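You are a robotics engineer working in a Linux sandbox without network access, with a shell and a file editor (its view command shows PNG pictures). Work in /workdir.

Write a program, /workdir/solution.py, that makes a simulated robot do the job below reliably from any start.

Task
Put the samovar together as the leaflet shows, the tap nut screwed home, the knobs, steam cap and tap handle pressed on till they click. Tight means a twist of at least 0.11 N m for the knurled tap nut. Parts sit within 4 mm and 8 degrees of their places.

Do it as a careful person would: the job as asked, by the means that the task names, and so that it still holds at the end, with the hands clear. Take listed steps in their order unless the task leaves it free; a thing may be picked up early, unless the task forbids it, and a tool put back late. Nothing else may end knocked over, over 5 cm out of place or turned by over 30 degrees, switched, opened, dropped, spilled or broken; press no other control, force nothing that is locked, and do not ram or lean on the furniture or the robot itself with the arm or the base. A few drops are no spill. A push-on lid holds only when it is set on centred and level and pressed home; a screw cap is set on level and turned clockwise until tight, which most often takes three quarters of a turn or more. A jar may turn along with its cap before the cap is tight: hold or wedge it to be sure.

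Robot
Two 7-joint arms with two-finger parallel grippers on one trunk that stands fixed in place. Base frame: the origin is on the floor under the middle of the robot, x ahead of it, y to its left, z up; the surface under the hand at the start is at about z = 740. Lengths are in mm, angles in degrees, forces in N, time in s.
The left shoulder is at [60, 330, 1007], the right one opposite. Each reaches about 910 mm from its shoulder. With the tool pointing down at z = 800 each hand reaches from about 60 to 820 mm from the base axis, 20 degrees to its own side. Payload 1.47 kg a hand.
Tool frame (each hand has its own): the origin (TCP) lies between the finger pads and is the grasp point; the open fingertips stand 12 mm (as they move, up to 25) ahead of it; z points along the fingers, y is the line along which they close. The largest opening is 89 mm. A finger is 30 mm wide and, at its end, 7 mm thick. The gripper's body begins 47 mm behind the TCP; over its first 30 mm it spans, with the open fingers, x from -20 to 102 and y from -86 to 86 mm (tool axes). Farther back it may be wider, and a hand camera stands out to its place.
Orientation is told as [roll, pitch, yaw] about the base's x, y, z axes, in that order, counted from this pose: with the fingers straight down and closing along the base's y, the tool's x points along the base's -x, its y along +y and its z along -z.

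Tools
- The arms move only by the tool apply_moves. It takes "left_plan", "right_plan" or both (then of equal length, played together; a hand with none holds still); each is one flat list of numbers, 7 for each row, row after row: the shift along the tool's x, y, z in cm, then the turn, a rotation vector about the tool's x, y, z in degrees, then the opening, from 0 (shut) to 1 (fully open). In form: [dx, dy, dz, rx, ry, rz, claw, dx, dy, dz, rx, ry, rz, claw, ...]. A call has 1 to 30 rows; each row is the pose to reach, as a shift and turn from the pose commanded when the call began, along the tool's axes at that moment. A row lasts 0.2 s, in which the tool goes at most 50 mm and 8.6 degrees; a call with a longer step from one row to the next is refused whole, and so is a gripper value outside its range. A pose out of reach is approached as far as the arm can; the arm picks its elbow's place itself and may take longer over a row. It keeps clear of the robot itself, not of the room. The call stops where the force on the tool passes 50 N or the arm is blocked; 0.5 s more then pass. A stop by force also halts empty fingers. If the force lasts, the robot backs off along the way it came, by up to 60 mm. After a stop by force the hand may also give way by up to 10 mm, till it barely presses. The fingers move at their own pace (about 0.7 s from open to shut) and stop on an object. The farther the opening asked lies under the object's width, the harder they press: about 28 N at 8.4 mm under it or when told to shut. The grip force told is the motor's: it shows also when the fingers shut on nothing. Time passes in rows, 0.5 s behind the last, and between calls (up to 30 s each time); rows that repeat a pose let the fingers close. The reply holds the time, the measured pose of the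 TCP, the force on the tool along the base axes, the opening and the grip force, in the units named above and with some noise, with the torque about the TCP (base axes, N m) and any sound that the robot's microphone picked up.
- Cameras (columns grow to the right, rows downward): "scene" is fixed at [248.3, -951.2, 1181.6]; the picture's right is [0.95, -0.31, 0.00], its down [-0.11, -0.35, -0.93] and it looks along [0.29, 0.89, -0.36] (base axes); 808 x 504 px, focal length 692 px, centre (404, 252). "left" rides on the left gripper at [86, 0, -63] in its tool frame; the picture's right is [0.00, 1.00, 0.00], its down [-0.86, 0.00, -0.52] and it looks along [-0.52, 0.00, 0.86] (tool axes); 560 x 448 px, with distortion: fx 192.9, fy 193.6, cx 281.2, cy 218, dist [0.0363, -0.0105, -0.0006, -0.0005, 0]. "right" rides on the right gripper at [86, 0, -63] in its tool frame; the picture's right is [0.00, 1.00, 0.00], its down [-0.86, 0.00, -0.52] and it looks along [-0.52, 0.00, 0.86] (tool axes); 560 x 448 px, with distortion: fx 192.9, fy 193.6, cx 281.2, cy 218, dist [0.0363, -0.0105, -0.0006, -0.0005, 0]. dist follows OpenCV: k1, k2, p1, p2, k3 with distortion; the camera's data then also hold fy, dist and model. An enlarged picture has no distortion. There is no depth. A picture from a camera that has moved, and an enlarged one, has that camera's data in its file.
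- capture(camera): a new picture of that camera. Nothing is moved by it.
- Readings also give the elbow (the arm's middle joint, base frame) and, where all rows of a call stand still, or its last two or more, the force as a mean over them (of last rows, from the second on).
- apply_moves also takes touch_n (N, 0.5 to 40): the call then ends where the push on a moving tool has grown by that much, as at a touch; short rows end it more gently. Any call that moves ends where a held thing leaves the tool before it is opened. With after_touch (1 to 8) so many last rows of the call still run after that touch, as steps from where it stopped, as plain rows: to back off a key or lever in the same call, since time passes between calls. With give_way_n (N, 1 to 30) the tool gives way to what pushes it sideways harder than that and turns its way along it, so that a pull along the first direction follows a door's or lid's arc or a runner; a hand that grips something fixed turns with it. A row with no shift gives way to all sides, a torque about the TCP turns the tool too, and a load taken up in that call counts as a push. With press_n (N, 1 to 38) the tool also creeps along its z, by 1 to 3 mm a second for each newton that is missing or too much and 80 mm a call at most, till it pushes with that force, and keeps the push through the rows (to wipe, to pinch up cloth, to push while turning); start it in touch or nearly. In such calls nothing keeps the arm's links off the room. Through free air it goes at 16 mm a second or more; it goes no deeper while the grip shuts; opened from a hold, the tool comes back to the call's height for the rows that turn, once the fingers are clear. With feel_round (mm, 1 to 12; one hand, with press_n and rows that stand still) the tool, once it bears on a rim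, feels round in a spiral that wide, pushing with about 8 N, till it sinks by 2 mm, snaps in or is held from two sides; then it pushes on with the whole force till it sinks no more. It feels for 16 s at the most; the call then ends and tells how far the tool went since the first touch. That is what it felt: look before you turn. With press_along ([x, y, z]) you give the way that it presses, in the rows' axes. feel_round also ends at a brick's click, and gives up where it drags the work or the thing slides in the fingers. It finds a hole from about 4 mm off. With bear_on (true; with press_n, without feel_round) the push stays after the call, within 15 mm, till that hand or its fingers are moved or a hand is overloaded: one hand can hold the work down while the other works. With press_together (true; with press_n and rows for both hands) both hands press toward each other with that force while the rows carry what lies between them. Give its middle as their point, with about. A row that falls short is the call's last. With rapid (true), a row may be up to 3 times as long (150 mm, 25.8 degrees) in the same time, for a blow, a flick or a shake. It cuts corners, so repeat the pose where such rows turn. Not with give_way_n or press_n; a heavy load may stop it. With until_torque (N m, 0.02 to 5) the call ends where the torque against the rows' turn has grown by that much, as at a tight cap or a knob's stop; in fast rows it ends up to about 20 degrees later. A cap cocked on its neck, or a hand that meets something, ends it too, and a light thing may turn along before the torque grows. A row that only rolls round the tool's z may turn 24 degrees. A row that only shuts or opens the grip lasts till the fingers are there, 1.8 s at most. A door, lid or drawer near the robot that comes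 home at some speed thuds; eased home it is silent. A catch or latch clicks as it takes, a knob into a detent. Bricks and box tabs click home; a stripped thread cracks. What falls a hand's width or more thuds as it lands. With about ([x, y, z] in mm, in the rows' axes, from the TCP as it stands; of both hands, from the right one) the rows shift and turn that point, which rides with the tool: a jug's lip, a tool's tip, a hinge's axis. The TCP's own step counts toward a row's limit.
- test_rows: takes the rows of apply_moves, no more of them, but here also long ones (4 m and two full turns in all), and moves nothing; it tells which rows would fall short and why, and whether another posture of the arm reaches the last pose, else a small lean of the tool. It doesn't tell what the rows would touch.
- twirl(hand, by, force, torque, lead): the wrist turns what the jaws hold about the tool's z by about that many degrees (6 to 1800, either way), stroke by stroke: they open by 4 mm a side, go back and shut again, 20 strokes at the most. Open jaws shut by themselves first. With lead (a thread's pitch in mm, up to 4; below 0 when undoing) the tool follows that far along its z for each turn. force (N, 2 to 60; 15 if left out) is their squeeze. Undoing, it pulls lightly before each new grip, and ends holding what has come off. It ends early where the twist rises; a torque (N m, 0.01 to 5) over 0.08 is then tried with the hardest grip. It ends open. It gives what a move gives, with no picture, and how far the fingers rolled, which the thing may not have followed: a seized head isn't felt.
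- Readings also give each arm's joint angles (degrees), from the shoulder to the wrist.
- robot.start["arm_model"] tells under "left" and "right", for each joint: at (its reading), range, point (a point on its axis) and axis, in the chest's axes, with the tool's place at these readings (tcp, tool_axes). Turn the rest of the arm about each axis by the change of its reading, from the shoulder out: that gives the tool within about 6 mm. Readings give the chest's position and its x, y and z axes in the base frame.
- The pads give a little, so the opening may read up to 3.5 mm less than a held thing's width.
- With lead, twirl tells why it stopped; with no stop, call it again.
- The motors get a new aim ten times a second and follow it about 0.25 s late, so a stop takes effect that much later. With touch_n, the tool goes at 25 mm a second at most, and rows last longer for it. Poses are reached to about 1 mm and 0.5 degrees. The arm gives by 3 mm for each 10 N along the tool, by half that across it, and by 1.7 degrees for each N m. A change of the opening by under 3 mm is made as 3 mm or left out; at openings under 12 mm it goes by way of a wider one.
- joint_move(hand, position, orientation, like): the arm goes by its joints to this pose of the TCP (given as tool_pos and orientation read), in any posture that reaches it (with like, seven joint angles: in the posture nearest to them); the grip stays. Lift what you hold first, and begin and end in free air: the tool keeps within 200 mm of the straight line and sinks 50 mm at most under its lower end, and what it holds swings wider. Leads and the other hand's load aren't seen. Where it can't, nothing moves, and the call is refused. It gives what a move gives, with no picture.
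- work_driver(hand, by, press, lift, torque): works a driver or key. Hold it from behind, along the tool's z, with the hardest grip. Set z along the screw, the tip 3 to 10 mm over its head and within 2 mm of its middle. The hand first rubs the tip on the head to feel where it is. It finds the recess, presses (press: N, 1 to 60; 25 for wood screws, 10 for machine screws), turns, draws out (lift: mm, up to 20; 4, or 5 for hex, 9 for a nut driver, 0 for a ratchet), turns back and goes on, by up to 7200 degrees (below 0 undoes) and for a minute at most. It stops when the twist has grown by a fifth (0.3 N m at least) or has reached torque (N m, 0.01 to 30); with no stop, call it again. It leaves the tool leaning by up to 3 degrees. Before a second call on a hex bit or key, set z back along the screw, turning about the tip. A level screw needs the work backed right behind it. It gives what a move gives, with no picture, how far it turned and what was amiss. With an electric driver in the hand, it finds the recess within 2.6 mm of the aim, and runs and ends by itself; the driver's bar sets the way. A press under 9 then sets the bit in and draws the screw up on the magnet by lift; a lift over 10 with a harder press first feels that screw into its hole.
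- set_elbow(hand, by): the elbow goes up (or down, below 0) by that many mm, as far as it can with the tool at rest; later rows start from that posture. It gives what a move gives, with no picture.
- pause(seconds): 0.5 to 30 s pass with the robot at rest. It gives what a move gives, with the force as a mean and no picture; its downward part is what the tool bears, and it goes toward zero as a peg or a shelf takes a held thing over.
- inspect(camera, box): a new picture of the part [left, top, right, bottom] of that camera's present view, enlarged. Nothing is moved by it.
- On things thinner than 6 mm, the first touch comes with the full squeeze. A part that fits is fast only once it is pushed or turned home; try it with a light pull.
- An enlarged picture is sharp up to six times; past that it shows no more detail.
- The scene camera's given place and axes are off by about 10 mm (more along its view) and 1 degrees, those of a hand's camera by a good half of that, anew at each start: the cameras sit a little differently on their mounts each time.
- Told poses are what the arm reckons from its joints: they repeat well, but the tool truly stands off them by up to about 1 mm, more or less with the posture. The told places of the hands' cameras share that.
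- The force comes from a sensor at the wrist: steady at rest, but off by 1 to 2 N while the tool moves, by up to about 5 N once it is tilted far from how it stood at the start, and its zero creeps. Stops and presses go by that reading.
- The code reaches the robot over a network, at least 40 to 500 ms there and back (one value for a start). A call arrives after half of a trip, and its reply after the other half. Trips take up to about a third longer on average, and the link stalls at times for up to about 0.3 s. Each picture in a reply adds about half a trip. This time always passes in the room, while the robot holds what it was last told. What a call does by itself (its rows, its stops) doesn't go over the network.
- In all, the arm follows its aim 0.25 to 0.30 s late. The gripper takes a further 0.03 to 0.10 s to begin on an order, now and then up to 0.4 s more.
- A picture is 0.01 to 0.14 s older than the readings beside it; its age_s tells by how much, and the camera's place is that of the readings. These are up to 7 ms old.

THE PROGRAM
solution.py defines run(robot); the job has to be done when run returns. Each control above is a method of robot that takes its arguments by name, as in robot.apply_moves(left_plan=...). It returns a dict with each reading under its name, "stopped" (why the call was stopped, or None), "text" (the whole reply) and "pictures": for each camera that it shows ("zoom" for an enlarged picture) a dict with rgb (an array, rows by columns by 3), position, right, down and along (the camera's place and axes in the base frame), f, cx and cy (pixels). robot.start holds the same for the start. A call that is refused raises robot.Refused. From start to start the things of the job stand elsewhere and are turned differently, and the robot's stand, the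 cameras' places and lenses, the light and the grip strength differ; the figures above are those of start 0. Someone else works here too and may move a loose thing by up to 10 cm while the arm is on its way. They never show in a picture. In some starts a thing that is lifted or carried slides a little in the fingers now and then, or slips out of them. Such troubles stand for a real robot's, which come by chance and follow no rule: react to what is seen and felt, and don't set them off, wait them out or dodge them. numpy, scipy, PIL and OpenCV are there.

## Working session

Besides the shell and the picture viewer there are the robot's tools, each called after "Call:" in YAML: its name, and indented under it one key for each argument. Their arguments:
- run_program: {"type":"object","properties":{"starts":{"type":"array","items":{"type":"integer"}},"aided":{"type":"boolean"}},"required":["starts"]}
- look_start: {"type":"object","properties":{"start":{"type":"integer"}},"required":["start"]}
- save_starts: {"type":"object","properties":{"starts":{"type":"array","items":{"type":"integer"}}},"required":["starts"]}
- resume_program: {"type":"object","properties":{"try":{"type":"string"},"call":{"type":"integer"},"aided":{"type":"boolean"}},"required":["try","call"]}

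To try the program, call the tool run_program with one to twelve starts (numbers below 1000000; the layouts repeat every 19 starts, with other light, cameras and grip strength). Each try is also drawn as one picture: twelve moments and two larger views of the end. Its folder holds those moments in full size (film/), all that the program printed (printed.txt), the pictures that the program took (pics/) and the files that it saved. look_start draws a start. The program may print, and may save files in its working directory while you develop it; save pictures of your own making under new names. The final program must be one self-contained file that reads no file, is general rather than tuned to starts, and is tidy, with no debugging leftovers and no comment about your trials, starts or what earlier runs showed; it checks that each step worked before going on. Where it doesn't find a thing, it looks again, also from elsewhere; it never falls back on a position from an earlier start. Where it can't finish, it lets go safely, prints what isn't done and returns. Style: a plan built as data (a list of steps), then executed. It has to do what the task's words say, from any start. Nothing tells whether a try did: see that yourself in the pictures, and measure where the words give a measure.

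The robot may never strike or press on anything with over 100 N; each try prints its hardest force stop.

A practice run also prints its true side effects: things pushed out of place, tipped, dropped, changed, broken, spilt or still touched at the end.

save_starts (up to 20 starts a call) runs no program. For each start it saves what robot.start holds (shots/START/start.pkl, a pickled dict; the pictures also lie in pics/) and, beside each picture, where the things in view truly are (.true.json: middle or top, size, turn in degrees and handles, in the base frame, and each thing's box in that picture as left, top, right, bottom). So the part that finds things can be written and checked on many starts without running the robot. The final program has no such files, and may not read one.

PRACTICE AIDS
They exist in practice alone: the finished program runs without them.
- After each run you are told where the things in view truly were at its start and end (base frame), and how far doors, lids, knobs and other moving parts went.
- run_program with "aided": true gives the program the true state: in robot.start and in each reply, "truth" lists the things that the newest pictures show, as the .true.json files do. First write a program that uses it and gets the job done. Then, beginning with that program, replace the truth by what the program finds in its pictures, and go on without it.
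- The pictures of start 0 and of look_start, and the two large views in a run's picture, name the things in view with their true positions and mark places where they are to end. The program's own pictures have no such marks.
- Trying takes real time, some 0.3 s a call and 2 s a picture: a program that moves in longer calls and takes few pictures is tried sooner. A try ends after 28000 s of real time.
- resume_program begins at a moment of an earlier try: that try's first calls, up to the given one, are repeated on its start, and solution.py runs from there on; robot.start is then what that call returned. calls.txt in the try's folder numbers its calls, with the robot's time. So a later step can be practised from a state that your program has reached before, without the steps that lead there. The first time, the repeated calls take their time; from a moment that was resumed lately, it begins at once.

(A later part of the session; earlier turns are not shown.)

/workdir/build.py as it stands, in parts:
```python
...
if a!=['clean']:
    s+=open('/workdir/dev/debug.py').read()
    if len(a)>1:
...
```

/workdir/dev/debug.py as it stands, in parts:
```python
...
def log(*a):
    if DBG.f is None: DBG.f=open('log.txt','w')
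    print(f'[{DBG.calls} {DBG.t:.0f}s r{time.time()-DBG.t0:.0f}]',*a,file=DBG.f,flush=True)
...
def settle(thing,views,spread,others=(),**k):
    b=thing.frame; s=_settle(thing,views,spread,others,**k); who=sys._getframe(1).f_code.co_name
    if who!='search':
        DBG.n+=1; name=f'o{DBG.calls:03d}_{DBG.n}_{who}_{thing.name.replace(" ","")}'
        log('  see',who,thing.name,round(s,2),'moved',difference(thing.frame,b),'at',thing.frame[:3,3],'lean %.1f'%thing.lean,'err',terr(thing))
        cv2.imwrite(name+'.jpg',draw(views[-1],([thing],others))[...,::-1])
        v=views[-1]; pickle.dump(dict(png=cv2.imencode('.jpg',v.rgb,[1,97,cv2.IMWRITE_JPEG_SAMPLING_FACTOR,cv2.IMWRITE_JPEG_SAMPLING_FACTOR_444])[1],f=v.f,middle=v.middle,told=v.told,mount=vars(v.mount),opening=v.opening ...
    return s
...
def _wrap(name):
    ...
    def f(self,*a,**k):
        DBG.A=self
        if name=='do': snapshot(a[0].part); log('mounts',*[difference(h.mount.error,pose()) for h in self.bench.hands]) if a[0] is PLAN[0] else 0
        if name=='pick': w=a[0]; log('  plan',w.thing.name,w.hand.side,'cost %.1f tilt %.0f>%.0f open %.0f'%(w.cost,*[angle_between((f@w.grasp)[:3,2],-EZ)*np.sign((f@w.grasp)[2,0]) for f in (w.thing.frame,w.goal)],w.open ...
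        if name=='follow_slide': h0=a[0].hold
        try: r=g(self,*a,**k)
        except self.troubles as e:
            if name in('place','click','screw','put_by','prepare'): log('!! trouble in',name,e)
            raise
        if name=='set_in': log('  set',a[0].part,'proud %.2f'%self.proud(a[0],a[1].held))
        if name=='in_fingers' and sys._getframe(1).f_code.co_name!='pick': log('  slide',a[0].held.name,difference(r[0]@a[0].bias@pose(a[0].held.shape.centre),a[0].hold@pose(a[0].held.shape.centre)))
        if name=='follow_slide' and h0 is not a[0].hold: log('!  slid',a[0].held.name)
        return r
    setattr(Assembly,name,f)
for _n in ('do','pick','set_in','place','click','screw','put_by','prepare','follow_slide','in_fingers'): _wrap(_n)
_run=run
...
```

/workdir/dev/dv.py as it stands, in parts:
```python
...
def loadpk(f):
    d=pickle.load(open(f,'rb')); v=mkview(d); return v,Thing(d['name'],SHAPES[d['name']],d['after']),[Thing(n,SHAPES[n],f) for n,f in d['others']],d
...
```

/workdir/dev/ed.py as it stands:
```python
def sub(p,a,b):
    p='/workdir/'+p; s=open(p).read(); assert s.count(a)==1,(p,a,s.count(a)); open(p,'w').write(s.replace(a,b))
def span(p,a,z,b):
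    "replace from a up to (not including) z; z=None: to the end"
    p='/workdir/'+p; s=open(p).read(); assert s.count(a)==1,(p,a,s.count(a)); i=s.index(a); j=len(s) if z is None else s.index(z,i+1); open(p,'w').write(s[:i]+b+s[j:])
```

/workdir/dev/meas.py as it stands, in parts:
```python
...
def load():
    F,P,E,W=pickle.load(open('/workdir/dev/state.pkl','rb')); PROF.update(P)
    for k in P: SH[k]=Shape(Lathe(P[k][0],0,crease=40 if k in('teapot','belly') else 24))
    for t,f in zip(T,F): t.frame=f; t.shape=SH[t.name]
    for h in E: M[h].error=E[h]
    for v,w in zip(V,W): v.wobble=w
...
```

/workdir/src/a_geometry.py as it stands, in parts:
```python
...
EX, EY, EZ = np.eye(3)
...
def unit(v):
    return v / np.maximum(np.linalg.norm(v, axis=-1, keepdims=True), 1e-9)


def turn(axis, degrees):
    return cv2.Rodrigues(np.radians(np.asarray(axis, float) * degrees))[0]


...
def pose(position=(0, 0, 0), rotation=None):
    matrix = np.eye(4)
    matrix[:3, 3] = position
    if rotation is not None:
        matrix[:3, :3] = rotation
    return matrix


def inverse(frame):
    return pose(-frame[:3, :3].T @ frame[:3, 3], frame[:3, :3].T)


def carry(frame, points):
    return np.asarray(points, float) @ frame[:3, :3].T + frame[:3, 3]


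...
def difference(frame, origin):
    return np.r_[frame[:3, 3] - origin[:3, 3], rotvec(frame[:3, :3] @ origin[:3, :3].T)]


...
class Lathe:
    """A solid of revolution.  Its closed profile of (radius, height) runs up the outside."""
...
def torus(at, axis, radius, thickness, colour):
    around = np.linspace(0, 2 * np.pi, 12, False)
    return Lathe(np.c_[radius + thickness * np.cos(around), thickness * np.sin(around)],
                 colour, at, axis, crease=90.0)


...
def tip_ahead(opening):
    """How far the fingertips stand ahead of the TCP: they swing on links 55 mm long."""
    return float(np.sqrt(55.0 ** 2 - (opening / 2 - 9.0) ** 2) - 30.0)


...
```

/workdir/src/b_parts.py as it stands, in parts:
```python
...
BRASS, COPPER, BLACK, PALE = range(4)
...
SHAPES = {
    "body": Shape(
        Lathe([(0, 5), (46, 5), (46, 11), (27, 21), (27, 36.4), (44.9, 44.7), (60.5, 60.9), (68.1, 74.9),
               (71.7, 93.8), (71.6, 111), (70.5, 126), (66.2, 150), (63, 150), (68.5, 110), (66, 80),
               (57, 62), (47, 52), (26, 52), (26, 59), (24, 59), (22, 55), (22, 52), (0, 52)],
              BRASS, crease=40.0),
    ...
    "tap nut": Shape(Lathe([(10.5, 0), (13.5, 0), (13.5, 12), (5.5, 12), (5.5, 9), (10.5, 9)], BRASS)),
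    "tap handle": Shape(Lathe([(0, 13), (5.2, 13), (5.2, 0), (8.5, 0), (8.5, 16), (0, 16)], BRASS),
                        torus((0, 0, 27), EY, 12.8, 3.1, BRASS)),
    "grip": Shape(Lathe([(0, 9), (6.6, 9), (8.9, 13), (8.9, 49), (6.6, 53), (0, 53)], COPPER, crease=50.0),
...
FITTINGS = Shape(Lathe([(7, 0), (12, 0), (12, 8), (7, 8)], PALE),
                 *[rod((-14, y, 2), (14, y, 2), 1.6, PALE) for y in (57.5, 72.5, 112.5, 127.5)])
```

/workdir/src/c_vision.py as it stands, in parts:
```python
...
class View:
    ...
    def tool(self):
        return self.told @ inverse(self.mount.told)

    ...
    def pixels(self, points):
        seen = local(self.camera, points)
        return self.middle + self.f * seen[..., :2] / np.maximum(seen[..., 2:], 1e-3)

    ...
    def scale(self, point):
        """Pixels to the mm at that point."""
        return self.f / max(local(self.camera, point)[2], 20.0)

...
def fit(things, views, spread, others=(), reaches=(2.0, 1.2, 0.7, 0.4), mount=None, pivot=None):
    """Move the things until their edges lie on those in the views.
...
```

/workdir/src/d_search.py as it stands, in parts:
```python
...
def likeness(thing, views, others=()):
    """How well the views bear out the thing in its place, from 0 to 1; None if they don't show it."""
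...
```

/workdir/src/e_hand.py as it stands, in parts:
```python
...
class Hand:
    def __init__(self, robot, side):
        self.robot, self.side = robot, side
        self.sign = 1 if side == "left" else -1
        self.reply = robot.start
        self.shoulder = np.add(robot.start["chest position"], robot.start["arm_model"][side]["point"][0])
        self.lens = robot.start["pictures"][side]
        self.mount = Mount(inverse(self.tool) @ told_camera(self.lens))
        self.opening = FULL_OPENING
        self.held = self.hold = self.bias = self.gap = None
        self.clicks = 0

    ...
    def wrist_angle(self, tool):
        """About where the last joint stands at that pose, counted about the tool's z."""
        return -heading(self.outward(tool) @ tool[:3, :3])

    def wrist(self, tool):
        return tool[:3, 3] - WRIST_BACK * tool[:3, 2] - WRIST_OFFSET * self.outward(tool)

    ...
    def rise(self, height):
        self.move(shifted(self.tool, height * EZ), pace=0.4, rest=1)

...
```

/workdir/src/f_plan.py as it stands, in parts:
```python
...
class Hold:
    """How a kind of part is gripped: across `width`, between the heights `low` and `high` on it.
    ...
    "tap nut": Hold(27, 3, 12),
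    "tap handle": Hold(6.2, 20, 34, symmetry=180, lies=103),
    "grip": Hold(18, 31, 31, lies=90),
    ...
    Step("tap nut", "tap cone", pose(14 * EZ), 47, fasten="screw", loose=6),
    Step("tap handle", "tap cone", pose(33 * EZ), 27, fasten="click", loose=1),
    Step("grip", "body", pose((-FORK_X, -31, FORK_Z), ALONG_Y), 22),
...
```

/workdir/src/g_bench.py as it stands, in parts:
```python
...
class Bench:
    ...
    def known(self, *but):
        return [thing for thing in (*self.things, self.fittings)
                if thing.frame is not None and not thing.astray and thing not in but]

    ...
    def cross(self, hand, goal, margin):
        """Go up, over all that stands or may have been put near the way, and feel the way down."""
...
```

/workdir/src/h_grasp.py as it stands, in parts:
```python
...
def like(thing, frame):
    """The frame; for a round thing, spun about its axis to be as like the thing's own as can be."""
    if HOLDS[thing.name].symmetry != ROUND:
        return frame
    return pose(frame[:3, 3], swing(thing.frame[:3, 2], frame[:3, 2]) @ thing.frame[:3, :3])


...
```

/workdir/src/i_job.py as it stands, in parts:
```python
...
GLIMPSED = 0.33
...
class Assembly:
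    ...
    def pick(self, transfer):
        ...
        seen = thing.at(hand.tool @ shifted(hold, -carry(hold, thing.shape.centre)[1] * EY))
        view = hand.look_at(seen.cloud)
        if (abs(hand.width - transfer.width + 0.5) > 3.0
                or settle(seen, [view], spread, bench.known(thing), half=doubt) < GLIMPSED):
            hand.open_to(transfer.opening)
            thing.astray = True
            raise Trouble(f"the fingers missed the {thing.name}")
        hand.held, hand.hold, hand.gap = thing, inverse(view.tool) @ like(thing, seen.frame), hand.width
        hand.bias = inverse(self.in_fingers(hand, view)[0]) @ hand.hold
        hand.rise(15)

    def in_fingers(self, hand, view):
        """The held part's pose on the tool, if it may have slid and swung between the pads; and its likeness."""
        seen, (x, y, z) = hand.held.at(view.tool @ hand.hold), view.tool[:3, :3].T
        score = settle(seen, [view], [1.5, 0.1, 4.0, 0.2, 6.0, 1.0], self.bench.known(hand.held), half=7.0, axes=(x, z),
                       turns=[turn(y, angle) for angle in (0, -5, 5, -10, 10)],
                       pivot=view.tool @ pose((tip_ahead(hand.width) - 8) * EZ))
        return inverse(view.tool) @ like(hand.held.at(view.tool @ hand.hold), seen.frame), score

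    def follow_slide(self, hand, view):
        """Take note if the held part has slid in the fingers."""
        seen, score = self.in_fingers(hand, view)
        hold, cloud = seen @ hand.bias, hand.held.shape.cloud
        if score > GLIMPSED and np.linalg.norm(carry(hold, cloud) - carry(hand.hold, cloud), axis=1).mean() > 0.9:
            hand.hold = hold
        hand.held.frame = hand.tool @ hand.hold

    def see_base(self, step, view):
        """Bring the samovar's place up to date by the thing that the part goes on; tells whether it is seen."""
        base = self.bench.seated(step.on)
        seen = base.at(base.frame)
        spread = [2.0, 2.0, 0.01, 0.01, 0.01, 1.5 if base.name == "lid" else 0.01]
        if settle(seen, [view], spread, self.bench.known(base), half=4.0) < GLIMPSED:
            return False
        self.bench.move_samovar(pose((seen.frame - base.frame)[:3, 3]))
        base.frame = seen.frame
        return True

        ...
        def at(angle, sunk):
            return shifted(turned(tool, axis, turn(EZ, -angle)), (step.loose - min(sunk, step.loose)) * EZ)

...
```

```bash
cd /workdir; cat dev/ed.py; cat dev/dv.py; cat dev/held.py; cat dev/plantest.py; cat lg; ls runs | tail -20; df -h . | tail -1
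```

```text
def sub(p,a,b):
    p='/workdir/'+p; s=open(p).read(); assert s.count(a)==1,(p,a,s.count(a)); open(p,'w').write(s.replace(a,b))
def span(p,a,z,b):
    "replace from a up to (not including) z; z=None: to the end"
    p='/workdir/'+p; s=open(p).read(); assert s.count(a)==1,(p,a,s.count(a)); i=s.index(a); j=len(s) if z is None else s.index(z,i+1); open(p,'w').write(s[:i]+b+s[j:])
import pickle,glob,sys,time,json
for _f in sorted(glob.glob('/workdir/src/*.py')): exec(compile(open(_f).read(),_f,'exec'))
np.set_printoptions(suppress=True,precision=2,linewidth=200)
_a=np.arctan2(.5171,.8559)
NOM=pose([86.2,0,-63.4],np.array([[0,1,0],[-np.cos(_a),0,-np.sin(_a)],[-np.sin(_a),0,np.cos(_a)]]).T)
def draw(view,things,S=1,gamma=.7):
    im=(255*(view.rgb/255.)**gamma).astype('u1'); im=cv2.resize(im,None,fx=S,fy=S,interpolation=cv2.INTER_CUBIC)
    for t in things:
        P,n,o=view.edges_of(t,things)
        for q,oo in zip((view.pixels(P)+.5)*S-.5,o): cv2.circle(im,(int(q[0]*16),int(q[1]*16)),14,(0,255,0) if oo else (255,0,255),-1,cv2.LINE_AA,4)
    return im
def sheet(ims,cols,out='/workdir/v/a.jpg',w=None):
    if w: ims=[cv2.resize(i,(w,int(i.shape[0]*w/i.shape[1])),interpolation=cv2.INTER_AREA) for i in ims]
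    H=max(i.shape[0] for i in ims); W=max(i.shape[1] for i in ims)
    A=np.zeros((H*((len(ims)+cols-1)//cols),W*cols,3),'u1')
    for k,i in enumerate(ims): A[k//cols*H:k//cols*H+i.shape[0],k%cols*W:k%cols*W+i.shape[1]]=i
    cv2.imwrite(out,A[...,::-1],[1,90])
NAMES={'copper drip bowl':'bowl','tap cone':'cone','wooden handle grip':'grip','copper fire tube':'tube','charcoal basket':'basket','samovar lid':'lid','samovar crown':'crown','china teapot':'teapot','tea strainer':'strainer','china teapot lid':'potlid','knurled tap nut':'nut','tap handle':'handle','black lid knob':'knob','samovar body':'body'}
TN={'copper drip bowl':'drip bowl','tap cone':'tap cone','wooden handle grip':'grip','copper fire tube':'fire tube','charcoal basket':'basket','samovar lid':'lid','samovar crown':'crown','china teapot':'teapot','tea strainer':'strainer','china teapot lid':'teapot lid','knurled tap nut':'tap nut','tap handle':'tap handle','black lid knob':'knob','samovar body':'body'}
def mkview(d):
    v=View.__new__(View); vars(v).update(d); v.mount=Mount(**d['mount'])
    if 'png' in d: v.rgb=cv2.imdecode(d['png'],1); v.size=np.array(v.rgb.shape[1::-1]); v.wobble=np.zeros(6)
    v.tones=cv2.GaussianBlur(5*(v.rgb+np.float32(10))**0.7,(0,0),0.9); v._edge_distances=v._colours=None; return v
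def loadsv(s):
    D=pickle.load(open(f'/tmp/sv{s}.pkl','rb')); D['views']=[[mkview(v) for v in vs] for vs in D['views']]
    D['things']=[Thing(n,SHAPES[n],f) for n,f in D['things'] if f is not None]; return D
def loadpk(f):
    d=pickle.load(open(f,'rb')); v=mkview(d); return v,Thing(d['name'],SHAPES[d['name']],d['after']),[Thing(n,SHAPES[n],f) for n,f in d['others']],d
def crop(v,c,half,things=(),W=200):
    S=3; im=draw(v,things,S); p=v.pixels(np.array(c,float))*S; h=half*v.scale(np.array(c,float))*S
    return cv2.warpAffine(im,np.array([[W/2/h,0,W/2-p[0]*W/2/h],[0,W/2/h,W/2-p[1]*W/2/h]]),(W,W))
def loadstate(d,call=None):
    class R: Refused=ValueError
    d='/workdir/runs/'+d; R.start=pickle.load(open(d+'/rec.pkl','rb'))[0]; A=Assembly(R); b=A.bench
    call=call or min(int(f.split('state')[-1][:-4]) for f in glob.glob(d+'/state*.pkl')); S=pickle.load(open(f'{d}/state{call}.pkl','rb'))
    for t,s in zip(b.things+[b.fittings],S['things']): t.frame,t.seated,t.astray=s
    vars(b).update(S['bench']); b.parked={h for h in b.hands if h.side in S['parked']}
    for h,x in zip(b.hands,S['hands']): vars(h.mount).update(x['mount']); h.opening=x['opening']; h.reply=x['reply']
    return A
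def topview(b,x0=150,x1=950,y0=-560,y1=560,S=1):
    im=np.full((int((x1-x0)*S),int((y1-y0)*S),3),255,'u1'); P=b.cloud(); P=P[np.argsort(P[:,2])]
    C=cv2.applyColorMap(np.clip(np.sqrt(np.maximum(P[:,2]-740,0))*16,0,255).astype('u1')[:,None],cv2.COLORMAP_TURBO)[:,0,::-1]
    for p,c in zip(P,C): cv2.circle(im,(int((y1-p[1])*S),int((x1-p[0])*S)),1,c.tolist(),-1)
    return im
# true in-hand motion of held things, and true jumps of loose things, from aided records
exec(open('/workdir/dev/dv.py').read())
for d in sys.argv[1:]:
    start,rec=pickle.load(open(f'/workdir/runs/{d}/rec.pkl','rb')); last=start; ref={}; where={}; out=[]
    for c,n,k,r in rec:
        if n!='inspect':
            last=r
            for s in('left','right'):
                if r[s+'_grip_force']<8: ref.pop(s,None)
            continue
        s=k['camera']; ro,pi,ya=last[s+'_orientation']; T=pose(last[s+'_tool_pos'],turn(EZ,ya)@turn(EY,pi)@turn(EX,ro)@FINGERS_DOWN)
        if last[s+'_grip_force']>8 and last[s+'_gripper_width']>2 and r.get('truth'):
            if s not in ref:
                q=min(r['truth'],key=lambda q:np.linalg.norm((local(T,q['centre'])-[0,0,25])*[1,1,.3])); ref[s]=[q['name'],local(T,q['centre']),q['tilt'],q['yaw']-ya]
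            L=[q for q in r['truth'] if q['name']==ref[s][0]]
            if not L: continue
            q=min(L,key=lambda q:np.linalg.norm(local(T,q['centre']))); p=local(T,q['centre'])
            if 1.7<np.linalg.norm(p-ref[s][1])<40: out.append(f"{c} {TN.get(q['name'])} {(p-ref[s][1]).round(1)} tilt {ref[s][2]}>{q['tilt']}"); ref[s][1:3]=p,q['tilt']
    print(d,'; '.join(out))
exec(open('/workdir/dev/dv.py').read())
class R: Refused=ValueError
def world(s):
    R.start=pickle.load(open(f'/workdir/shots/{s}/start.pkl','rb')); A=Assembly(R); b=A.bench; T={}
    for f in glob.glob(f'/workdir/shots/{s}/pics/*.true.json'):
        for q in json.load(open(f))['things']: T[q['name'],tuple(q['centre'])]=q
    rails=[q['centre'] for q in T.values() if 'grip' in q['name'] and q['centre'][2]>753.5]
    xs=[q['centre'] for q in T.values() if TN.get(q['name']) not in LARGE_PARTS+('body',None)]
    rails=rails or [np.median(xs,0)+[-95,95,0]]; r=rails[0]; y=min((r[1]-95,r[1]-40),key=lambda y:abs(y-(np.max(xs,0)[1]+np.min(xs,0)[1])/2)) if len(rails)<2 else min(p[1] for p in rails)-40
    b.trays=[pose((r[0]+95,y+610,740)),pose((r[0]+95,y,740))]; b.fittings.frame=b.trays[1]@pose(FITTINGS_AT)
    for tray in b.trays:
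        g=carry(tray,grid(200,4)); b.fixtures.append(g[np.abs(beyond_tray(tray,g)+3)<3]+8*EZ)
    for q in T.values():
        if q['name'] not in TN: continue
        t=next(t for t in b.things if t.name==TN[q['name']] and t.frame is None)
        Rm=turn(EZ,q['yaw'])@turn(EX,90 if t.name=='grip' else q['tilt'])
        t.frame=pose(q['centre'],Rm)@pose(-(t.shape.centre if t.name!='body' else np.array([0,-54,75]))); b.ground(t)
    for t in b.things:
        if t.frame is None:
            if t.name!='steam cap': print('  (no truth for',t.name,')')
            t.frame=pose((0,0,0)); t.frame=pose(b.free_spots(t,b.trays[t.name not in LARGE_PARTS][:3,3])[0])
    return A
def d(tool): return '%.0f'%(angle_between(tool[:3,2],-EZ)*np.sign(tool[2,0]+1e-9))
if __name__=='__main__':
  for s in sys.argv[1:]:
    A=world(s); b=A.bench; out=[]; t0=time.time()
    def pick(tr):
        thing=tr.thing; tr.hand.held=thing; b.parked={h for h in b.hands if h is not tr.hand}
        if tr.cost>4.5 or thing.name=='tap handle': out.append(f'{thing.name}:{tr.hand.side[0]}{tr.cost:.0f}({d(thing.frame@tr.grasp)},{d(tr.goal@tr.grasp)})')
    def put(hand,goal):
        t=hand.held; out.append('>%.0f'%np.linalg.norm(t.frame[:2,3]-goal[:2,3])); t.frame=goal; hand.held=None
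        if t.lean<15: t.frame=restings(t,np.r_[t.frame[:2,3],b.floor(t.centre)],15)[0]
    def bring(step,hand,goal): hand.held.frame=goal; hand.held=None
    def work(step,thing):
        h,tool=plan_work(b,thing,*((3,37,STROKE) if step.fasten=='screw' else (thing.shape.height,0.)))
        if d(tool) not in('0','-0'): out.append(f'{step.fasten} {thing.name}:{h.side[0]}({d(tool)})')
    A.pick,A.put_down,A.bring,A.click,A.screw=pick,put,bring,work,work
    A.set_in=A.let_go=A.check=A.get_clear=lambda *a:None; b.study=lambda *a:True; ATTEMPTS=1
    try:
        for st in PLAN: A.do(st)
    except Trouble as e: out.append('FAIL '+str(e))
    print(s,'%.0fs'%(time.time()-t0),b.body.frame[:2,3].round(),round(heading(-b.body.frame[:3,1])),' '.join(out),flush=True)
#!/bin/bash
# lg run_dir from_call to_call [grep -v pattern]
awk -v a=$2 -v b=$3 '{n=substr($1,2)+0} n>=a&&n<=b' runs/$1/log.txt | sed -E 's/ [0-9]+s r[0-9]+\]/]/; s/array//; s/stopped in row ([0-9]+).*changed by as much.*/TOUCH\1/; s/ +/ /g; s/, /,/g; s/\[ /[/g; s/ \]/]/g; s/\{.touch_n.: ([0-9.]+)\}/t\1/; s/ Tz -?0\.0[0-2]? / /; s/ moved / /' | grep -Ev "${4:-XXXX}" | cut -c1-${W:-190}
005_start16
005_start18
006_start12
006_start18
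007_start18
008_start18
009_start18
010_start18
011_start18
012_start18
013_start13
013_start19
013_start23
013_start27
013_start29
013_start33
014_start20
014_start21
014_start22
014_start31
/dev/vda        252G  2.6G   79G   4% /
```

```bash
cd /workdir; export OMP_NUM_THREADS=1; cat > /tmp/e.py <<'EOF'
exec(open('/workdir/dev/ed.py').read())
sub('src/b_parts.py','''Lathe([(0, 13), (5.2, 13), (5.2, 0), (8.5, 0), (8.5, 16), (0, 16)], BRASS),
                        torus((0, 0, 27), EY, 12.8, 3.1, BRASS)),''','''Lathe([(0, 11), (5.2, 11), (5.2, 0), (8.5, 0), (8.5, 16), (0, 16)], BRASS),
                        torus((0, 0, 27), EY, 12.9, 2.85, BRASS)),''')
sub('src/f_plan.py','Hold(6.2, 20, 34,','Hold(5.7, 20, 34,')
sub('src/f_plan.py','pose(33 * EZ), 27, fasten="click", loose=1)','pose(35 * EZ), 25, fasten="click", loose=1.5)')
EOF
python3 /tmp/e.py
cat > dev/slidetest.py <<'EOF'
exec(open('/workdir/dev/dv.py').read())
SHAPES['fittings']=FITTINGS
def infing(t,view,others):
    seen,y=t.at(t.frame),view.tool[:3,1]; down=unit(y*y[2]-EZ)
    pivot=pose(carry(view.tool,(tip_ahead(view.opening)-8)*EZ),np.c_[np.cross(y,down),y,down])
    s=settle(seen,[view],[0.5,0.1,4,0.2,4,0.5],others,half=8.,axes=(down,),turns=[turn(y,a) for a in (0,-4,4,-8,8,-12,12)],pivot=pivot)
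    return like(t,seen.frame),s
for d in sys.argv[1:]:
    F=sorted(glob.glob(f'/workdir/runs/{d}/o*.pk'),key=lambda f:int(f.split('/')[-1].split('_')[1])); prev=''
    for f in F:
        if 'in_fingers' in f:
            v,t,o,D=loadpk(f)
            if '_pick_' in prev:
                hold=inverse(v.tool)@D['before']; fr,s=infing(t.at(v.tool@hold),v,o); ref=inverse(v.tool)@fr
                print(f'\n{d[-2:]} {t.name} {s:.2f}',end=' | ')
            else:
                old=t.at(v.tool@ref); s0=likeness(old,[v],o) or 0; fr,s=infing(old,v,o)
                print(f'{s0:.2f}>{s:.2f} d{np.linalg.norm(t.at(fr).cloud-old.cloud,axis=1).mean():.1f} p{np.linalg.norm(v.pixels(t.at(fr).cloud)-v.pixels(old.cloud),axis=1).mean()/v.scale(old.centre):.1f}',end=' | ')
        prev=f
EOF
python3 dev/slidetest.py 014_start31 014_start22 014_start20 014_start21
```

```text
31 drip bowl 0.92 | 0.92>0.92 d0.0 p0.0 | 0.95>0.95 d0.0 p0.0 | 
31 tap cone 0.76 | 0.64>0.66 d0.1 p0.1 | 0.65>0.67 d0.1 p0.1 | 0.61>0.77 d0.9 p0.7 | 0.52>0.63 d0.8 p0.3 | 0.32>0.51 d2.9 p2.1 | 0.28>0.46 d3.1 p2.3 | 0.36>0.48 d1.0 p0.8 | 0.21>0.53 d2.0 p1.5 | 
31 tap cone 0.63 | 0.60>0.60 d0.2 p0.0 | 
31 tap nut 0.78 | 0.89>0.90 d0.1 p0.0 | 
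31 tap handle 0.67 | 0.74>0.75 d0.4 p0.1 | 
31 tap handle 0.97 | 0.94>0.95 d0.2 p0.0 | 
31 grip 0.77 | 0.75>0.77 d0.2 p0.1 | 0.77>0.78 d0.3 p0.1 | 0.75>0.77 d0.2 p0.1 | 0.82>0.83 d0.2 p0.1 | 
31 grip 0.79 | 0.82>0.83 d0.2 p0.1 | 0.80>0.82 d0.4 p0.1 | 
31 fire tube 0.77 | 0.74>0.74 d0.2 p0.1 | 
31 basket 0.71 | 0.69>0.69 d0.3 p0.0 | 
31 lid 0.78 | 0.76>0.77 d0.1 p0.1 | 
31 steam cap 0.63 | 0.97>0.98 d0.2 p0.1 | 
31 knob 0.72 | 0.83>0.90 d0.7 p0.2 | 
31 knob 0.75 | 0.83>0.89 d0.7 p0.2 | 
31 crown 0.74 | 0.83>0.83 d0.0 p0.0 | 
31 teapot 0.61 | 0.43>0.43 d0.8 p0.4 | 
31 strainer 0.90 | 0.86>0.85 d0.2 p0.1 | 
31 teapot lid 0.95 | 0.90>0.90 d0.0 p0.0 | 
22 drip bowl 0.94 | 0.93>0.93 d0.0 p0.0 | 0.89>0.90 d0.0 p0.0 | 
22 tap cone 0.80 | 0.58>0.60 d0.3 p0.1 | 0.59>0.59 d0.2 p0.1 | 0.59>0.60 d0.2 p0.1 | 
22 tap nut 0.93 | 0.88>0.87 d0.1 p0.1 | 
22 tap handle 0.64 | 0.65>0.60 d2.1 p1.6 | 
22 tap handle 0.79 | 0.78>0.81 d0.2 p0.1 | 
22 tap handle 0.88 | 0.84>0.81 d1.4 p0.8 | 0.89>0.90 d0.4 p0.3 | 0.85>0.80 d2.1 p1.3 | 0.95>0.95 d0.2 p0.1 | 0.88>0.90 d0.2 p0.2 | 0.80>0.77 d3.9 p2.3 | 0.84>0.87 d1.7 p1.0 | 0.72>0.85 d0.7 p0.6 | 
22 tap handle 0.97 | 0.95>0.83 d3.2 p1.8 | 0.90>0.75 d4.4 p2.5 | 0.95>0.77 d2.9 p1.6 | 0.91>0.83 d2.2 p1.2 | 0.93>0.96 d0.2 p0.1 | 0.89>0.83 d3.1 p1.7 | 0.97>0.89 d2.5 p1.5 | 
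22 tap handle 0.86 | 0.73>0.92 d2.5 p1.5 | 0.75>0.98 d3.2 p2.0 | 0.77>0.97 d3.5 p2.1 | 0.78>0.95 d2.7 p1.6 | 0.76>0.97 d3.5 p2.1 | 0.74>0.88 d2.6 p1.6 | 0.78>0.95 d2.6 p1.6 | 0.66>0.79 d1.0 p0.7 | 0.81>0.94 d3.1 p1.8 | 
22 tap handle 0.99 | 0.97>0.98 d0.2 p0.1 | 
22 grip 0.65 | 0.51>0.50 d0.1 p0.1 | 0.49>0.58 d0.8 p0.5 | 0.52>0.51 d0.1 p0.1 | 
20 drip bowl 0.88 | 0.92>0.92 d0.0 p0.0 | 0.94>0.94 d0.0 p0.0 | 0.95>0.95 d0.0 p0.0 | 
20 tap cone 0.79 | 0.68>0.69 d0.2 p0.1 | 0.68>0.69 d0.2 p0.1 | 
20 tap nut 0.85 | 0.93>0.93 d0.0 p0.0 | 0.95>0.96 d0.1 p0.0 | 
20 tap handle 0.82 | 0.82>0.83 d0.1 p0.1 | 
20 tap handle 0.95 | 0.93>0.81 d4.1 p2.4 | 0.94>0.76 d3.0 p1.5 | 0.91>0.74 d3.7 p2.0 | 0.86>0.67 d3.2 p1.6 | 0.91>0.81 d3.3 p1.7 | 0.87>0.77 d2.9 p1.5 | 0.91>0.84 d1.5 p0.8 | 
20 tap handle 0.84 | 0.81>0.85 d1.1 p0.6 | 0.81>0.72 d1.3 p0.8 | 0.77>0.73 d1.3 p0.8 | 0.80>0.80 d0.3 p0.2 | 0.80>0.75 d1.3 p0.8 | 0.78>0.79 d1.1 p0.6 | 0.82>0.87 d1.0 p0.7 | 0.86>0.88 d0.7 p0.4 | 
20 tap handle 0.87 | 0.82>0.82 d1.3 p0.7 | 0.83>0.80 d0.6 p0.4 | 0.79>0.80 d1.0 p0.6 | 0.89>0.88 d1.5 p1.0 | 0.81>0.71 d1.9 p1.2 | 
20 grip 0.74 | 0.75>0.78 d0.3 p0.1 | 0.77>0.79 d0.3 p0.0 | 0.78>0.79 d0.3 p0.1 | 0.77>0.78 d0.2 p0.0 | 
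21 drip bowl 0.94 | 0.91>0.91 d0.1 p0.0 | 0.93>0.93 d0.1 p0.0 | 0.91>0.93 d0.1 p0.1 | 
21 tap cone 0.66 | 0.73>0.74 d0.1 p0.1 | 0.72>0.73 d0.1 p0.1 | 
21 tap nut 0.81 | 0.91>0.92 d0.0 p0.0 | 
21 tap handle 0.84 | 
21 tap handle 0.59 | 0.58>0.64 d5.0 p0.8 | 
21 tap handle 0.92 | 
21 tap handle 0.79 | 
21 tap handle 0.69 | 0.69>0.74 d0.8 p0.6 | 
21 tap handle 0.80 | 
21 tap handle 0.01 | 
21 tap handle 0.65 | 0.62>0.63 d0.2 p0.0 | 
21 tap handle 0.58 | 0.44>0.48 d4.7 p1.0 | 
21 tap handle 0.92 | 0.94>0.85 d1.9 p1.1 | 0.94>0.85 d3.2 p1.8 | 0.93>0.89 d2.6 p1.5 | 0.93>0.95 d0.3 p0.3 | 0.90>0.95 d0.1 p0.1 | 0.92>0.81 d2.2 p1.2 | 0.93>0.98 d2.0 p1.2 | 
```

```bash
cd /workdir; export OMP_NUM_THREADS=1; cat > /tmp/e.py <<'EOF'
exec(open('/workdir/dev/ed.py').read())
sub('src/e_hand.py','self.held = self.hold = self.bias = self.gap = None','self.held = self.hold = self.gap = None')
span('src/i_job.py','        hand.bias = inverse(self.in_fingers','    def see_base','''        hand.rise(15)

    def follow_slide(self, hand, view):
        """Take note if the view shows that the held part has slid or swung between the pads."""
        thing, others, across = hand.held, self.bench.known(hand.held), view.tool[:3, 1]
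        down = unit(across * across[2] - EZ)
        pads = pose(carry(view.tool, (tip_ahead(hand.width) - 8) * EZ), np.c_[np.cross(across, down), across, down])
        still, slid = thing.at(view.tool @ hand.hold), thing.at(view.tool @ hand.hold)
        fit([still], [view], [0.2] * 6, others, reaches=(0.7, 0.4))
        score = settle(slid, [view], [0.5, 0.1, 4.0, 0.2, 4.0, 0.5], others, half=9.0, axes=(down,),
                       turns=[turn(across, angle) for angle in (0, -4, 4, -8, 8, -12, 12)], pivot=pads)
        if (score > max(GLIMPSED, (likeness(still, [view], others) or 1.0) + 0.09)
                and np.linalg.norm(slid.cloud - still.cloud, axis=1).mean() > 1.0):
            hand.hold = inverse(view.tool) @ like(still, slid.frame)
        thing.frame = hand.tool @ hand.hold

''')
sub('dev/debug.py',"""        if name=='in_fingers' and sys._getframe(1).f_code.co_name!='pick': log('  slide',a[0].held.name,difference(r[0]@a[0].bias@pose(a[0].held.shape.centre),a[0].hold@pose(a[0].held.shape.centre)))
        if name=='follow_slide' and h0 is not a[0].hold: log('!  slid',a[0].held.name)""","""        if name=='follow_slide' and h0 is not a[0].hold: c=pose(a[0].held.shape.centre); log('!  slid',a[0].held.name,difference(a[0].hold@c,h0@c))""")
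sub('dev/debug.py',",'follow_slide','in_fingers')",",'follow_slide')")
EOF
python3 /tmp/e.py
cat > dev/slidetest.py <<'EOF'
exec(open('/workdir/dev/dv.py').read())
SHAPES['fittings']=FITTINGS
from types import SimpleNamespace as NS
for d in sys.argv[1:]:
    F=sorted(glob.glob(f'/workdir/runs/{d}/o*.pk'),key=lambda f:int(f.split('/')[-1].split('_')[1])); prev=''; print(d,end='')
    for f in F:
        if 'in_fingers' in f:
            v,t,o,D=loadpk(f)
            if '_pick_' in prev: hold=inverse(v.tool)@D['before']; print(' |',t.name,end=' ')
            else:
                h=NS(held=t,hold=hold,width=v.opening,tool=v.tool); Assembly.follow_slide(NS(bench=NS(known=lambda *a:o)),h,v); c=pose(t.shape.centre)
                print('.' if h.hold is hold else (f.split('/')[-1][:4],difference(h.hold@c,hold@c)[[0,2,4]].round(1).tolist()),end='')
        prev=f
    print()
EOF
python3 dev/slidetest.py 014_start31 014_start22 014_start20 014_start21
```

```text
014_start31 | drip bowl .. | tap cone ....('o095', [1.8, -0.1, 7.4])('o098', [2.4, -0.1, 9.1]).('o109', [-1.1, -0.9, -5.4]) | tap cone . | tap nut . | tap handle . | tap handle . | grip .... | grip .. | fire tube . | basket . | lid . | steam cap . | knob . | knob . | crown . | teapot . | strainer . | teapot lid .
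014_start22 | drip bowl .. | tap cone ... | tap nut . | tap handle . | tap handle . | tap handle ...('o240', [0.4, -2.1, 3.8]).... | tap handle ....... | tap handle ......... | tap handle . | grip ...
014_start20 | drip bowl ... | tap cone .. | tap nut .. | tap handle . | tap handle ....... | tap handle ........ | tap handle ..... | grip ....
014_start21 | drip bowl ... | tap cone .. | tap nut . | tap handle  | tap handle ('o217', [-5.2, 3.5, 4.6]) | tap handle  | tap handle  | tap handle ('o320', [1.2, 3.2, 10.6]) | tap handle  | tap handle  | tap handle ('o414', [1.1, 2.8, 8.2]) | tap handle . | tap handle .......
```

```bash
cd /workdir; export OMP_NUM_THREADS=1; cat > /tmp/s.py <<'EOF'
exec(open('/workdir/dev/dv.py').read())
class R: Refused=ValueError
rows=[]
for d in sorted(glob.glob('/workdir/runs/01[34]*')):
    R.start,rec=pickle.load(open(d+'/rec.pkl','rb'))[:2] if glob.glob(d+'/rec.pkl') else (None,None)
    if rec is None: continue
    H={s:Hand(R,s) for s in('left','right')}
    for e in rec:
        c,n,k,r=e if len(e)==4 else (0,)+tuple(e)
        if n=='apply_moves':
            s='left' if 'left_plan' in k else 'right'; h=H[s]; h.reply=r; T=h.tool; w=h.wrist(T)-h.shoulder
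            ex=[l for l in r['text'].split('\n') if 'short' in l or 'meet' in l or 'limit' in l]
            if np.linalg.norm(w)<215 or ex: rows.append((np.linalg.norm(w),d[-2:],c,s[0],w.round(),np.round(r[s+'_joint angles']),round(h.wrist_angle(T)),' '.join(ex)[:110]))
for r in sorted(rows,key=lambda r:r[0])[::2]: print('%.0f'%r[0],*r[1:])
print([np.round(x) for x in R.start['arm_model']['right']['range']])
EOF
python3 /tmp/s.py | cut -c1-230
```

```text
139 21 348 l [109.  77. -39.] [-167.  109.   51.  172.  -91.   63.  -58.] 111 left hand out of reach, approached as far as the arm can: row 2 (row 2: the arm would meet the robot's body; s
139 21 351 l [109.  78. -39.] [-167.  109.   51.  172.  -91.   63.  -58.] 111 left hand out of reach, approached as far as the arm can: row 1 (row 1: the arm would meet the robot's body; s
150 21 326 l [138.  -5.  58.] [-152.   46.  143.  176.  -40.   40.   26.] 0 
151 21 336 l [140.  -5.  58.] [-152.   46.  142.  176.  -41.   40.   26.] 0 
162 21 341 l [108. 106. -58.] [-160.   97.   53.  168.  -80.   48.  -58.] 110 
163 21 331 l [157.  29.  34.] [-123.   98.   95.  168.  -87.   74.   74.] -21 left hand out of reach, approached as far as the arm can: row 1 (row 1: the arm would meet the robot's body; s
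168 21 332 l [156.  30.  54.] [-122.   98.  101.  167.  -82.   75.   75.] -23 
172 21 343 l [110. 101. -84.] [-157.   94.   46.  166.  -84.   41.  -60.] 116 
176 21 354 l [140. -17. 106.] [-126.   69.  130.  169.  -53.   69.   40.] 0 
186 20 33 r [ 68. -61. 162.] [-22. -74.  -2. 170.  23.  77. -77.] -55 
189 21 370 l [165. -72.  55.] [-120.   34.  135.  168.  -42.   34.   29.] 0 
191 20 187 r [158. 103. -25.] [-95.  14. 117. 161. -90.  44. -40.] -99 
193 20 190 r [160. 101. -38.] [-92.   6. 114. 160. -91.  38. -36.] -97 
197 20 186 r [154. 113.  50.] [-104.   37.  133.  162.  -77.   64.  -58.] -110 
200 23 9 l [111.  36. 163.] [  2. -64.  -5. 167.  20.  68. -73.] 55 
201 31 376 r [200.  12.  11.] [-25. -12.  33. 168.  16.  24.  -8.] 4 
201 20 196 r [186.  28.  72.] [-133.   37.  135.  166.  -41.   39.   29.] 0 
204 31 374 r [199.  11.  40.] [-22. -20.  30. 167.  20.  32. -11.] 3 
204 20 175 r [190. -50.  57.] [-65. -38.  59. 164.  54.  39. -37.] 0 
206 31 373 r [201.  12.  40.] [-23. -20.  31. 167.  19.  32. -10.] 3 
208 21 204 r [198. -16.  60.] [  2. -23.  -7. 167.  -5.  26.   3.] 0 
210 22 496 r [197.  27.  67.] [-20. -28.  34. 165.  29.  31. -21.] -1 
210 23 14 l [109. -48. 173.] [-25. -74.  33. 165.  29.  67.   9.] -34 
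211 22 519 r [198.  28.  67.] [-30. -31.  45. 164.  38.  35. -27.] 0 
212 20 364 r [ 112. -159.   85.] [  1. -49. -59. 164. -37.  59. -96.] -126 
213 21 367 l [212.  -1.  -7.] [-96.  48.  83. 163. -47.  17. -48.] 81 
213 20 14 l [118. -30. 175.] [-34. -72.  33. 164.  28.  66.   9.] -34 
214 20 101 r [205. -55.  26.] [-79. -31.  74. 162.  51.  39.  -6.] 30 
214 20 81 r [210.  -3.  38.] [-62. -35.  70. 162.  51.  44. -17.] 19 
286 20 370 r [-113.   78.  251.] [-176.  -63.  -25.  150.  -18.   99.  175.] 146 right hand out of reach, approached as far as the arm can: row 1 (row 1: joint 1, 7 at its end (1 is at the sh
289 20 368 r [-110.   75.  256.] [-176.  -63.  -24.  150.  -17.  100.  175.] 147 right hand out of reach, approached as far as the arm can: row 18 (row 18: joint 1, 7 at its end (1 is at the 
328 20 373 r [-109.   77.  300.] [-175.  -61.  -22.  142.  -15.  105.  176.] 147 right hand out of reach, approached as far as the arm can: row 1 (row 1: joint 1, 7 at its end (1 is at the sh
364 20 377 r [-105.   78.  340.] [-175.  -59.  -20.  134.  -13.  110.  176.] 147 right hand out of reach, approached as far as the arm can: row 1 (row 1: joint 1, 7 at its end (1 is at the sh
398 20 381 r [-103.   77.  377.] [-175.  -55.  -18.  127.  -11.  115.  175.] 147 right hand out of reach, approached as far as the arm can: row 1 (row 1: joint 1, 7 at its end (1 is at the sh
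430 20 385 r [-98.  76. 412.] [-175.  -53.  -18.  120.  -10.  120.  176.] 147 right hand out of reach, approached as far as the arm can: row 1 (row 1: joint 1, 7 at its end (1 is at the sh
464 20 389 r [-95.  75. 448.] [-174.  -49.  -17.  111.   -9.  124.  176.] 147 right hand out of reach, approached as far as the arm can: row 1 (row 1: joint 1, 7 at its end (1 is at the sh
500 20 393 r [-93.  74. 486.] [-175.  -44.  -16.  102.   -8.  130.  175.] 147 right hand out of reach, approached as far as the arm can: row 1 (row 1: joint 1, 7 at its end (1 is at the sh
537 20 397 r [-92.  69. 525.] [-175.  -39.  -16.   91.   -8.  136.  175.] 146 right hand out of reach, approached as far as the arm can: row 1 (row 1: joint 1, 7 at its end (1 is at the sh
572 20 402 r [-87.  68. 562.] [-174.  -33.  -17.   79.   -7.  142.  176.] 147 right hand out of reach, approached as far as the arm can: row 1 (row 1: joint 1, 7 at its end (1 is at the sh
606 20 405 r [-83.  59. 598.] [-174.  -26.  -18.   64.   -7.  150.  176.] 145 right hand out of reach, approached as far as the arm can: row 1 (row 1: joint 1, 7 at its end (1 is at the sh
621 20 409 r [-79.  53. 613.] [-174.  -23.  -19.   56.   -7.  154.  176.] 144 right hand out of reach, approached as far as the arm can: row 1 (row 1: joint 1, 7 at its end (1 is at the sh
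623 20 413 r [-77.  53. 615.] [-174.  -22.  -19.   55.   -7.  154.  176.] 143 right hand out of reach, approached as far as the arm can: row 1 (row 1: joint 1, 7 at its end (1 is at the sh
623 20 415 r [-77.  53. 615.] [-174.  -22.  -19.   55.   -7.  154.  176.] 143 right hand out of reach, approached as far as the arm can: row 1 (row 1: the arm would meet the robot's body; 
623 20 417 r [-77.  53. 615.] [-174.  -22.  -19.   55.   -7.  154.  176.] 143 right hand out of reach, approached as far as the arm can: row 1 (row 1: joint 1, 7 at its end (1 is at the sh
623 20 419 r [-77.  53. 615.] [-174.  -22.  -19.   55.   -7.  154.  176.] 143 right hand out of reach, approached as far as the arm can: row 1 (row 1: the arm would meet the robot's body; 
623 20 411 r [-79.  53. 615.] [-174.  -22.  -19.   55.   -8.  154.  176.] 143 right hand out of reach, approached as far as the arm can: row 2 (row 2: the arm would meet the robot's body; 
[array([-175.,  175.]), array([-116.,  118.]), array([-175.,  175.]), array([ -3., 181.]), array([-175.,  175.]), array([-95., 178.]), array([-175.,  175.])]
```

```bash
cd /workdir; export OMP_NUM_THREADS=1; cat > dev/elbow.py <<'EOF'
exec(open('/workdir/dev/dv.py').read())
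class R: Refused=ValueError
for d in sys.argv[1:]:
    R.start,rec=pickle.load(open('/workdir/runs/'+d+'/rec.pkl','rb')); H={s:Hand(R,s) for s in('left','right')}; last={}
    for c,n,k,r in rec:
        if n=='apply_moves':
            s='left' if 'left_plan' in k else 'right'; h=H[s]; h.reply=r; T=h.tool; w=h.wrist(T)-h.shoulder; j=np.array(r[s+'_joint angles'])
            if abs(j[0]-last.get(s,999))>55: last[s]=j[0]; print(d[-2:],c,s[0],'w',w.round(),'e',(r[s+'_elbow']-h.shoulder).round(),j.round(),round(h.wrist_angle(T)))
EOF
python3 dev/elbow.py 014_start20 014_start21 014_start31 | sed -E 's/\. +/ /g; s/\.\]/]/g; s/ +/ /g' | head -60
```

```text
20 1 r w [ 204 -118 317] e [-39 134 263] [-65 -37 24 128 14 87 104] 120
20 2 l w [351 10 322] e [ 0 6 298] [ 8 -10 -7 109 5 89 -139] 134
20 19 l w [435 -58 221] e [ 104 -189 205] [-105 -46 88 103 34 83 95] -121
20 26 r w [351 -11 322] e [ 0 2 298] [ -3 -10 2 109 7 89 -140] -134
20 43 r w [409 15 220] e [117 219 165] [-106 -58 77 108 44 90 86] 120
20 65 r w [164 250 117] e [-168 134 206] [-25 -48 75 140 52 67 -21] 18
20 98 r w [205 -56 11] e [ 37 129 266] [-84 -27 80 162 52 34 -6] 30
20 359 r w [ 110 -146 181] e [-231 -39 184] [ 1 -59 -42 156 -26 78 -92] -119
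20 366 r w [-12 -42 341] e [-151 214 142] [-56 -72 -4 139 3 113 29] 39
20 367 r w [-13 -7 349] e [168 227 95] [-129 -81 -12 137 -8 128 109] 39
21 1 r w [ 204 -118 317] e [-143 -141 220] [ 35 -50 -40 126 -30 95 -87] -120
21 2 l w [353 10 322] e [ 2 23 297] [ 27 -11 -24 108 2 89 -136] 134
21 14 l w [161 7 175] e [-165 -116 219] [-30 -52 20 161 6 53 30] -35
21 47 r w [ 202 -118 316] e [-109 40 274] [-22 -33 -6 129 -3 84 123] 120
21 48 l w [ 392 -277 309] e [ 67 -157 244] [-96 -30 111 80 18 91 98] -110
21 112 r w [266 370 93] e [113 99 257] [ 34 21 22 112 -11 50 122] 114
21 208 r w [ 345 -154 40] e [103 -45 275] [-27 12 7 131 27 64 32] 54
21 227 r w [ 202 -118 316] e [ -86 -258 122] [-116 73 137 123 -46 115 -62] -117
21 228 l w [ 270 -305 105] e [148 -10 258] [-15 25 68 121 -29 53 -30] 51
21 243 l w [ 212 -204 162] e [ 47 85 281] [-85 24 132 140 -25 49 19] 0
21 259 l w [206 117 318] e [-142 128 228] [-148 47 141 126 -28 94 -86] 117
21 260 r w [309 198 157] e [ 206 -150 154] [-48 60 101 124 -49 80 -79] -117
21 267 l w [ 146 -403 19] e [ 13 -167 246] [-85 -25 150 120 -25 51 -56] 74
21 276 l w [ 64 -274 -29] e [-125 -129 237] [-29 -35 97 145 -70 23 129] -78
21 300 l w [203 119 317] e [-126 202 178] [-131 60 136 125 -38 103 161] -118
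21 309 r w [ 205 -117 319] e [ -76 -262 118] [-114 74 137 122 -47 116 -61] -117
21 310 l w [ 223 -129 162] e [134 231 130] [-70 68 118 142 -60 92 66] -15
21 311 l w [ 259 -354 99] e [282 10 95] [-13 72 94 109 -78 95 -41] 86
21 318 l w [255 -32 75] e [ 54 285 66] [-89 80 104 148 -71 98 12] 43
21 326 l w [138 -5 58] e [-146 112 234] [-152 46 143 176 -40 40 26] 0
21 334 l w [260 -82 79] e [ 89 238 154] [-81 60 103 146 -65 83 172] -122
21 336 l w [140 -5 58] e [-143 114 235] [-152 46 142 176 -41 40 26] 0
21 363 l w [213 -1 -17] e [ 40 223 193] [-93 47 78 162 -48 15 -49] 83
21 405 r w [308 510 166] e [196 177 137] [ 32 57 57 55 -51 94 -42] -62
21 433 r w [280 -46 -81] e [ 73 -276 84] [ 95 -69 -113 149 -16 8 -88] -101
21 467 r w [357 201 99] e [132 -15 266] [ 154 -20 -123 121 -30 57 140] 118
21 514 r w [ 204 -116 317] e [-128 -198 182] [ 48 -59 -44 125 -37 103 160] 118
31 1 r w [ 204 -117 317] e [-143 -138 221] [ 34 -49 -40 126 -29 95 -87] -120
31 2 l w [353 10 323] e [ 3 29 296] [ 33 -11 -30 108 1 89 -135] 134
31 24 l w [204 117 318] e [-81 -84 274] [-42 -33 9 128 5 85 115] -120
31 57 r w [407 40 91] e [113 -19 275] [-22 13 29 123 -8 46 11] 5
31 217 r w [ 337 -138 78] e [ 10 -221 199] [-101 46 86 130 -44 60 -87] -120
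31 223 r w [ 316 -194 30] e [135 11 265] [-158 -20 128 130 50 69 29] 67
31 245 r w [307 -67 28] e [ 45 -140 259] [-92 26 77 143 -42 39 -8] -39
31 249 r w [345 262 151] e [172 -35 241] [-28 32 76 112 -35 65 -40] -65
31 262 r w [256 81 43] e [ 65 -126 262] [-84 28 97 151 -44 42 -37] -69
31 269 r w [440 379 170] e [224 102 168] [ 16 48 44 64 -32 79 46] 31
31 284 r w [311 44 98] e [ 20 37 295] [-43 -8 51 142 10 43 -8] -1
31 416 r w [363 470 53] e [221 156 124] [ 28 58 42 68 -38 68 -50] -68
31 430 r w [ 203 -118 316] e [-77 90 273] [-45 -33 11 129 6 84 -75] -68
31 445 l w [ 454 -294 303] e [192 -78 213] [ 14 36 34 56 -19 93 82] -73
31 455 r w [456 284 336] e [199 83 205] [ 14 38 38 47 -22 100 -58] -68
```

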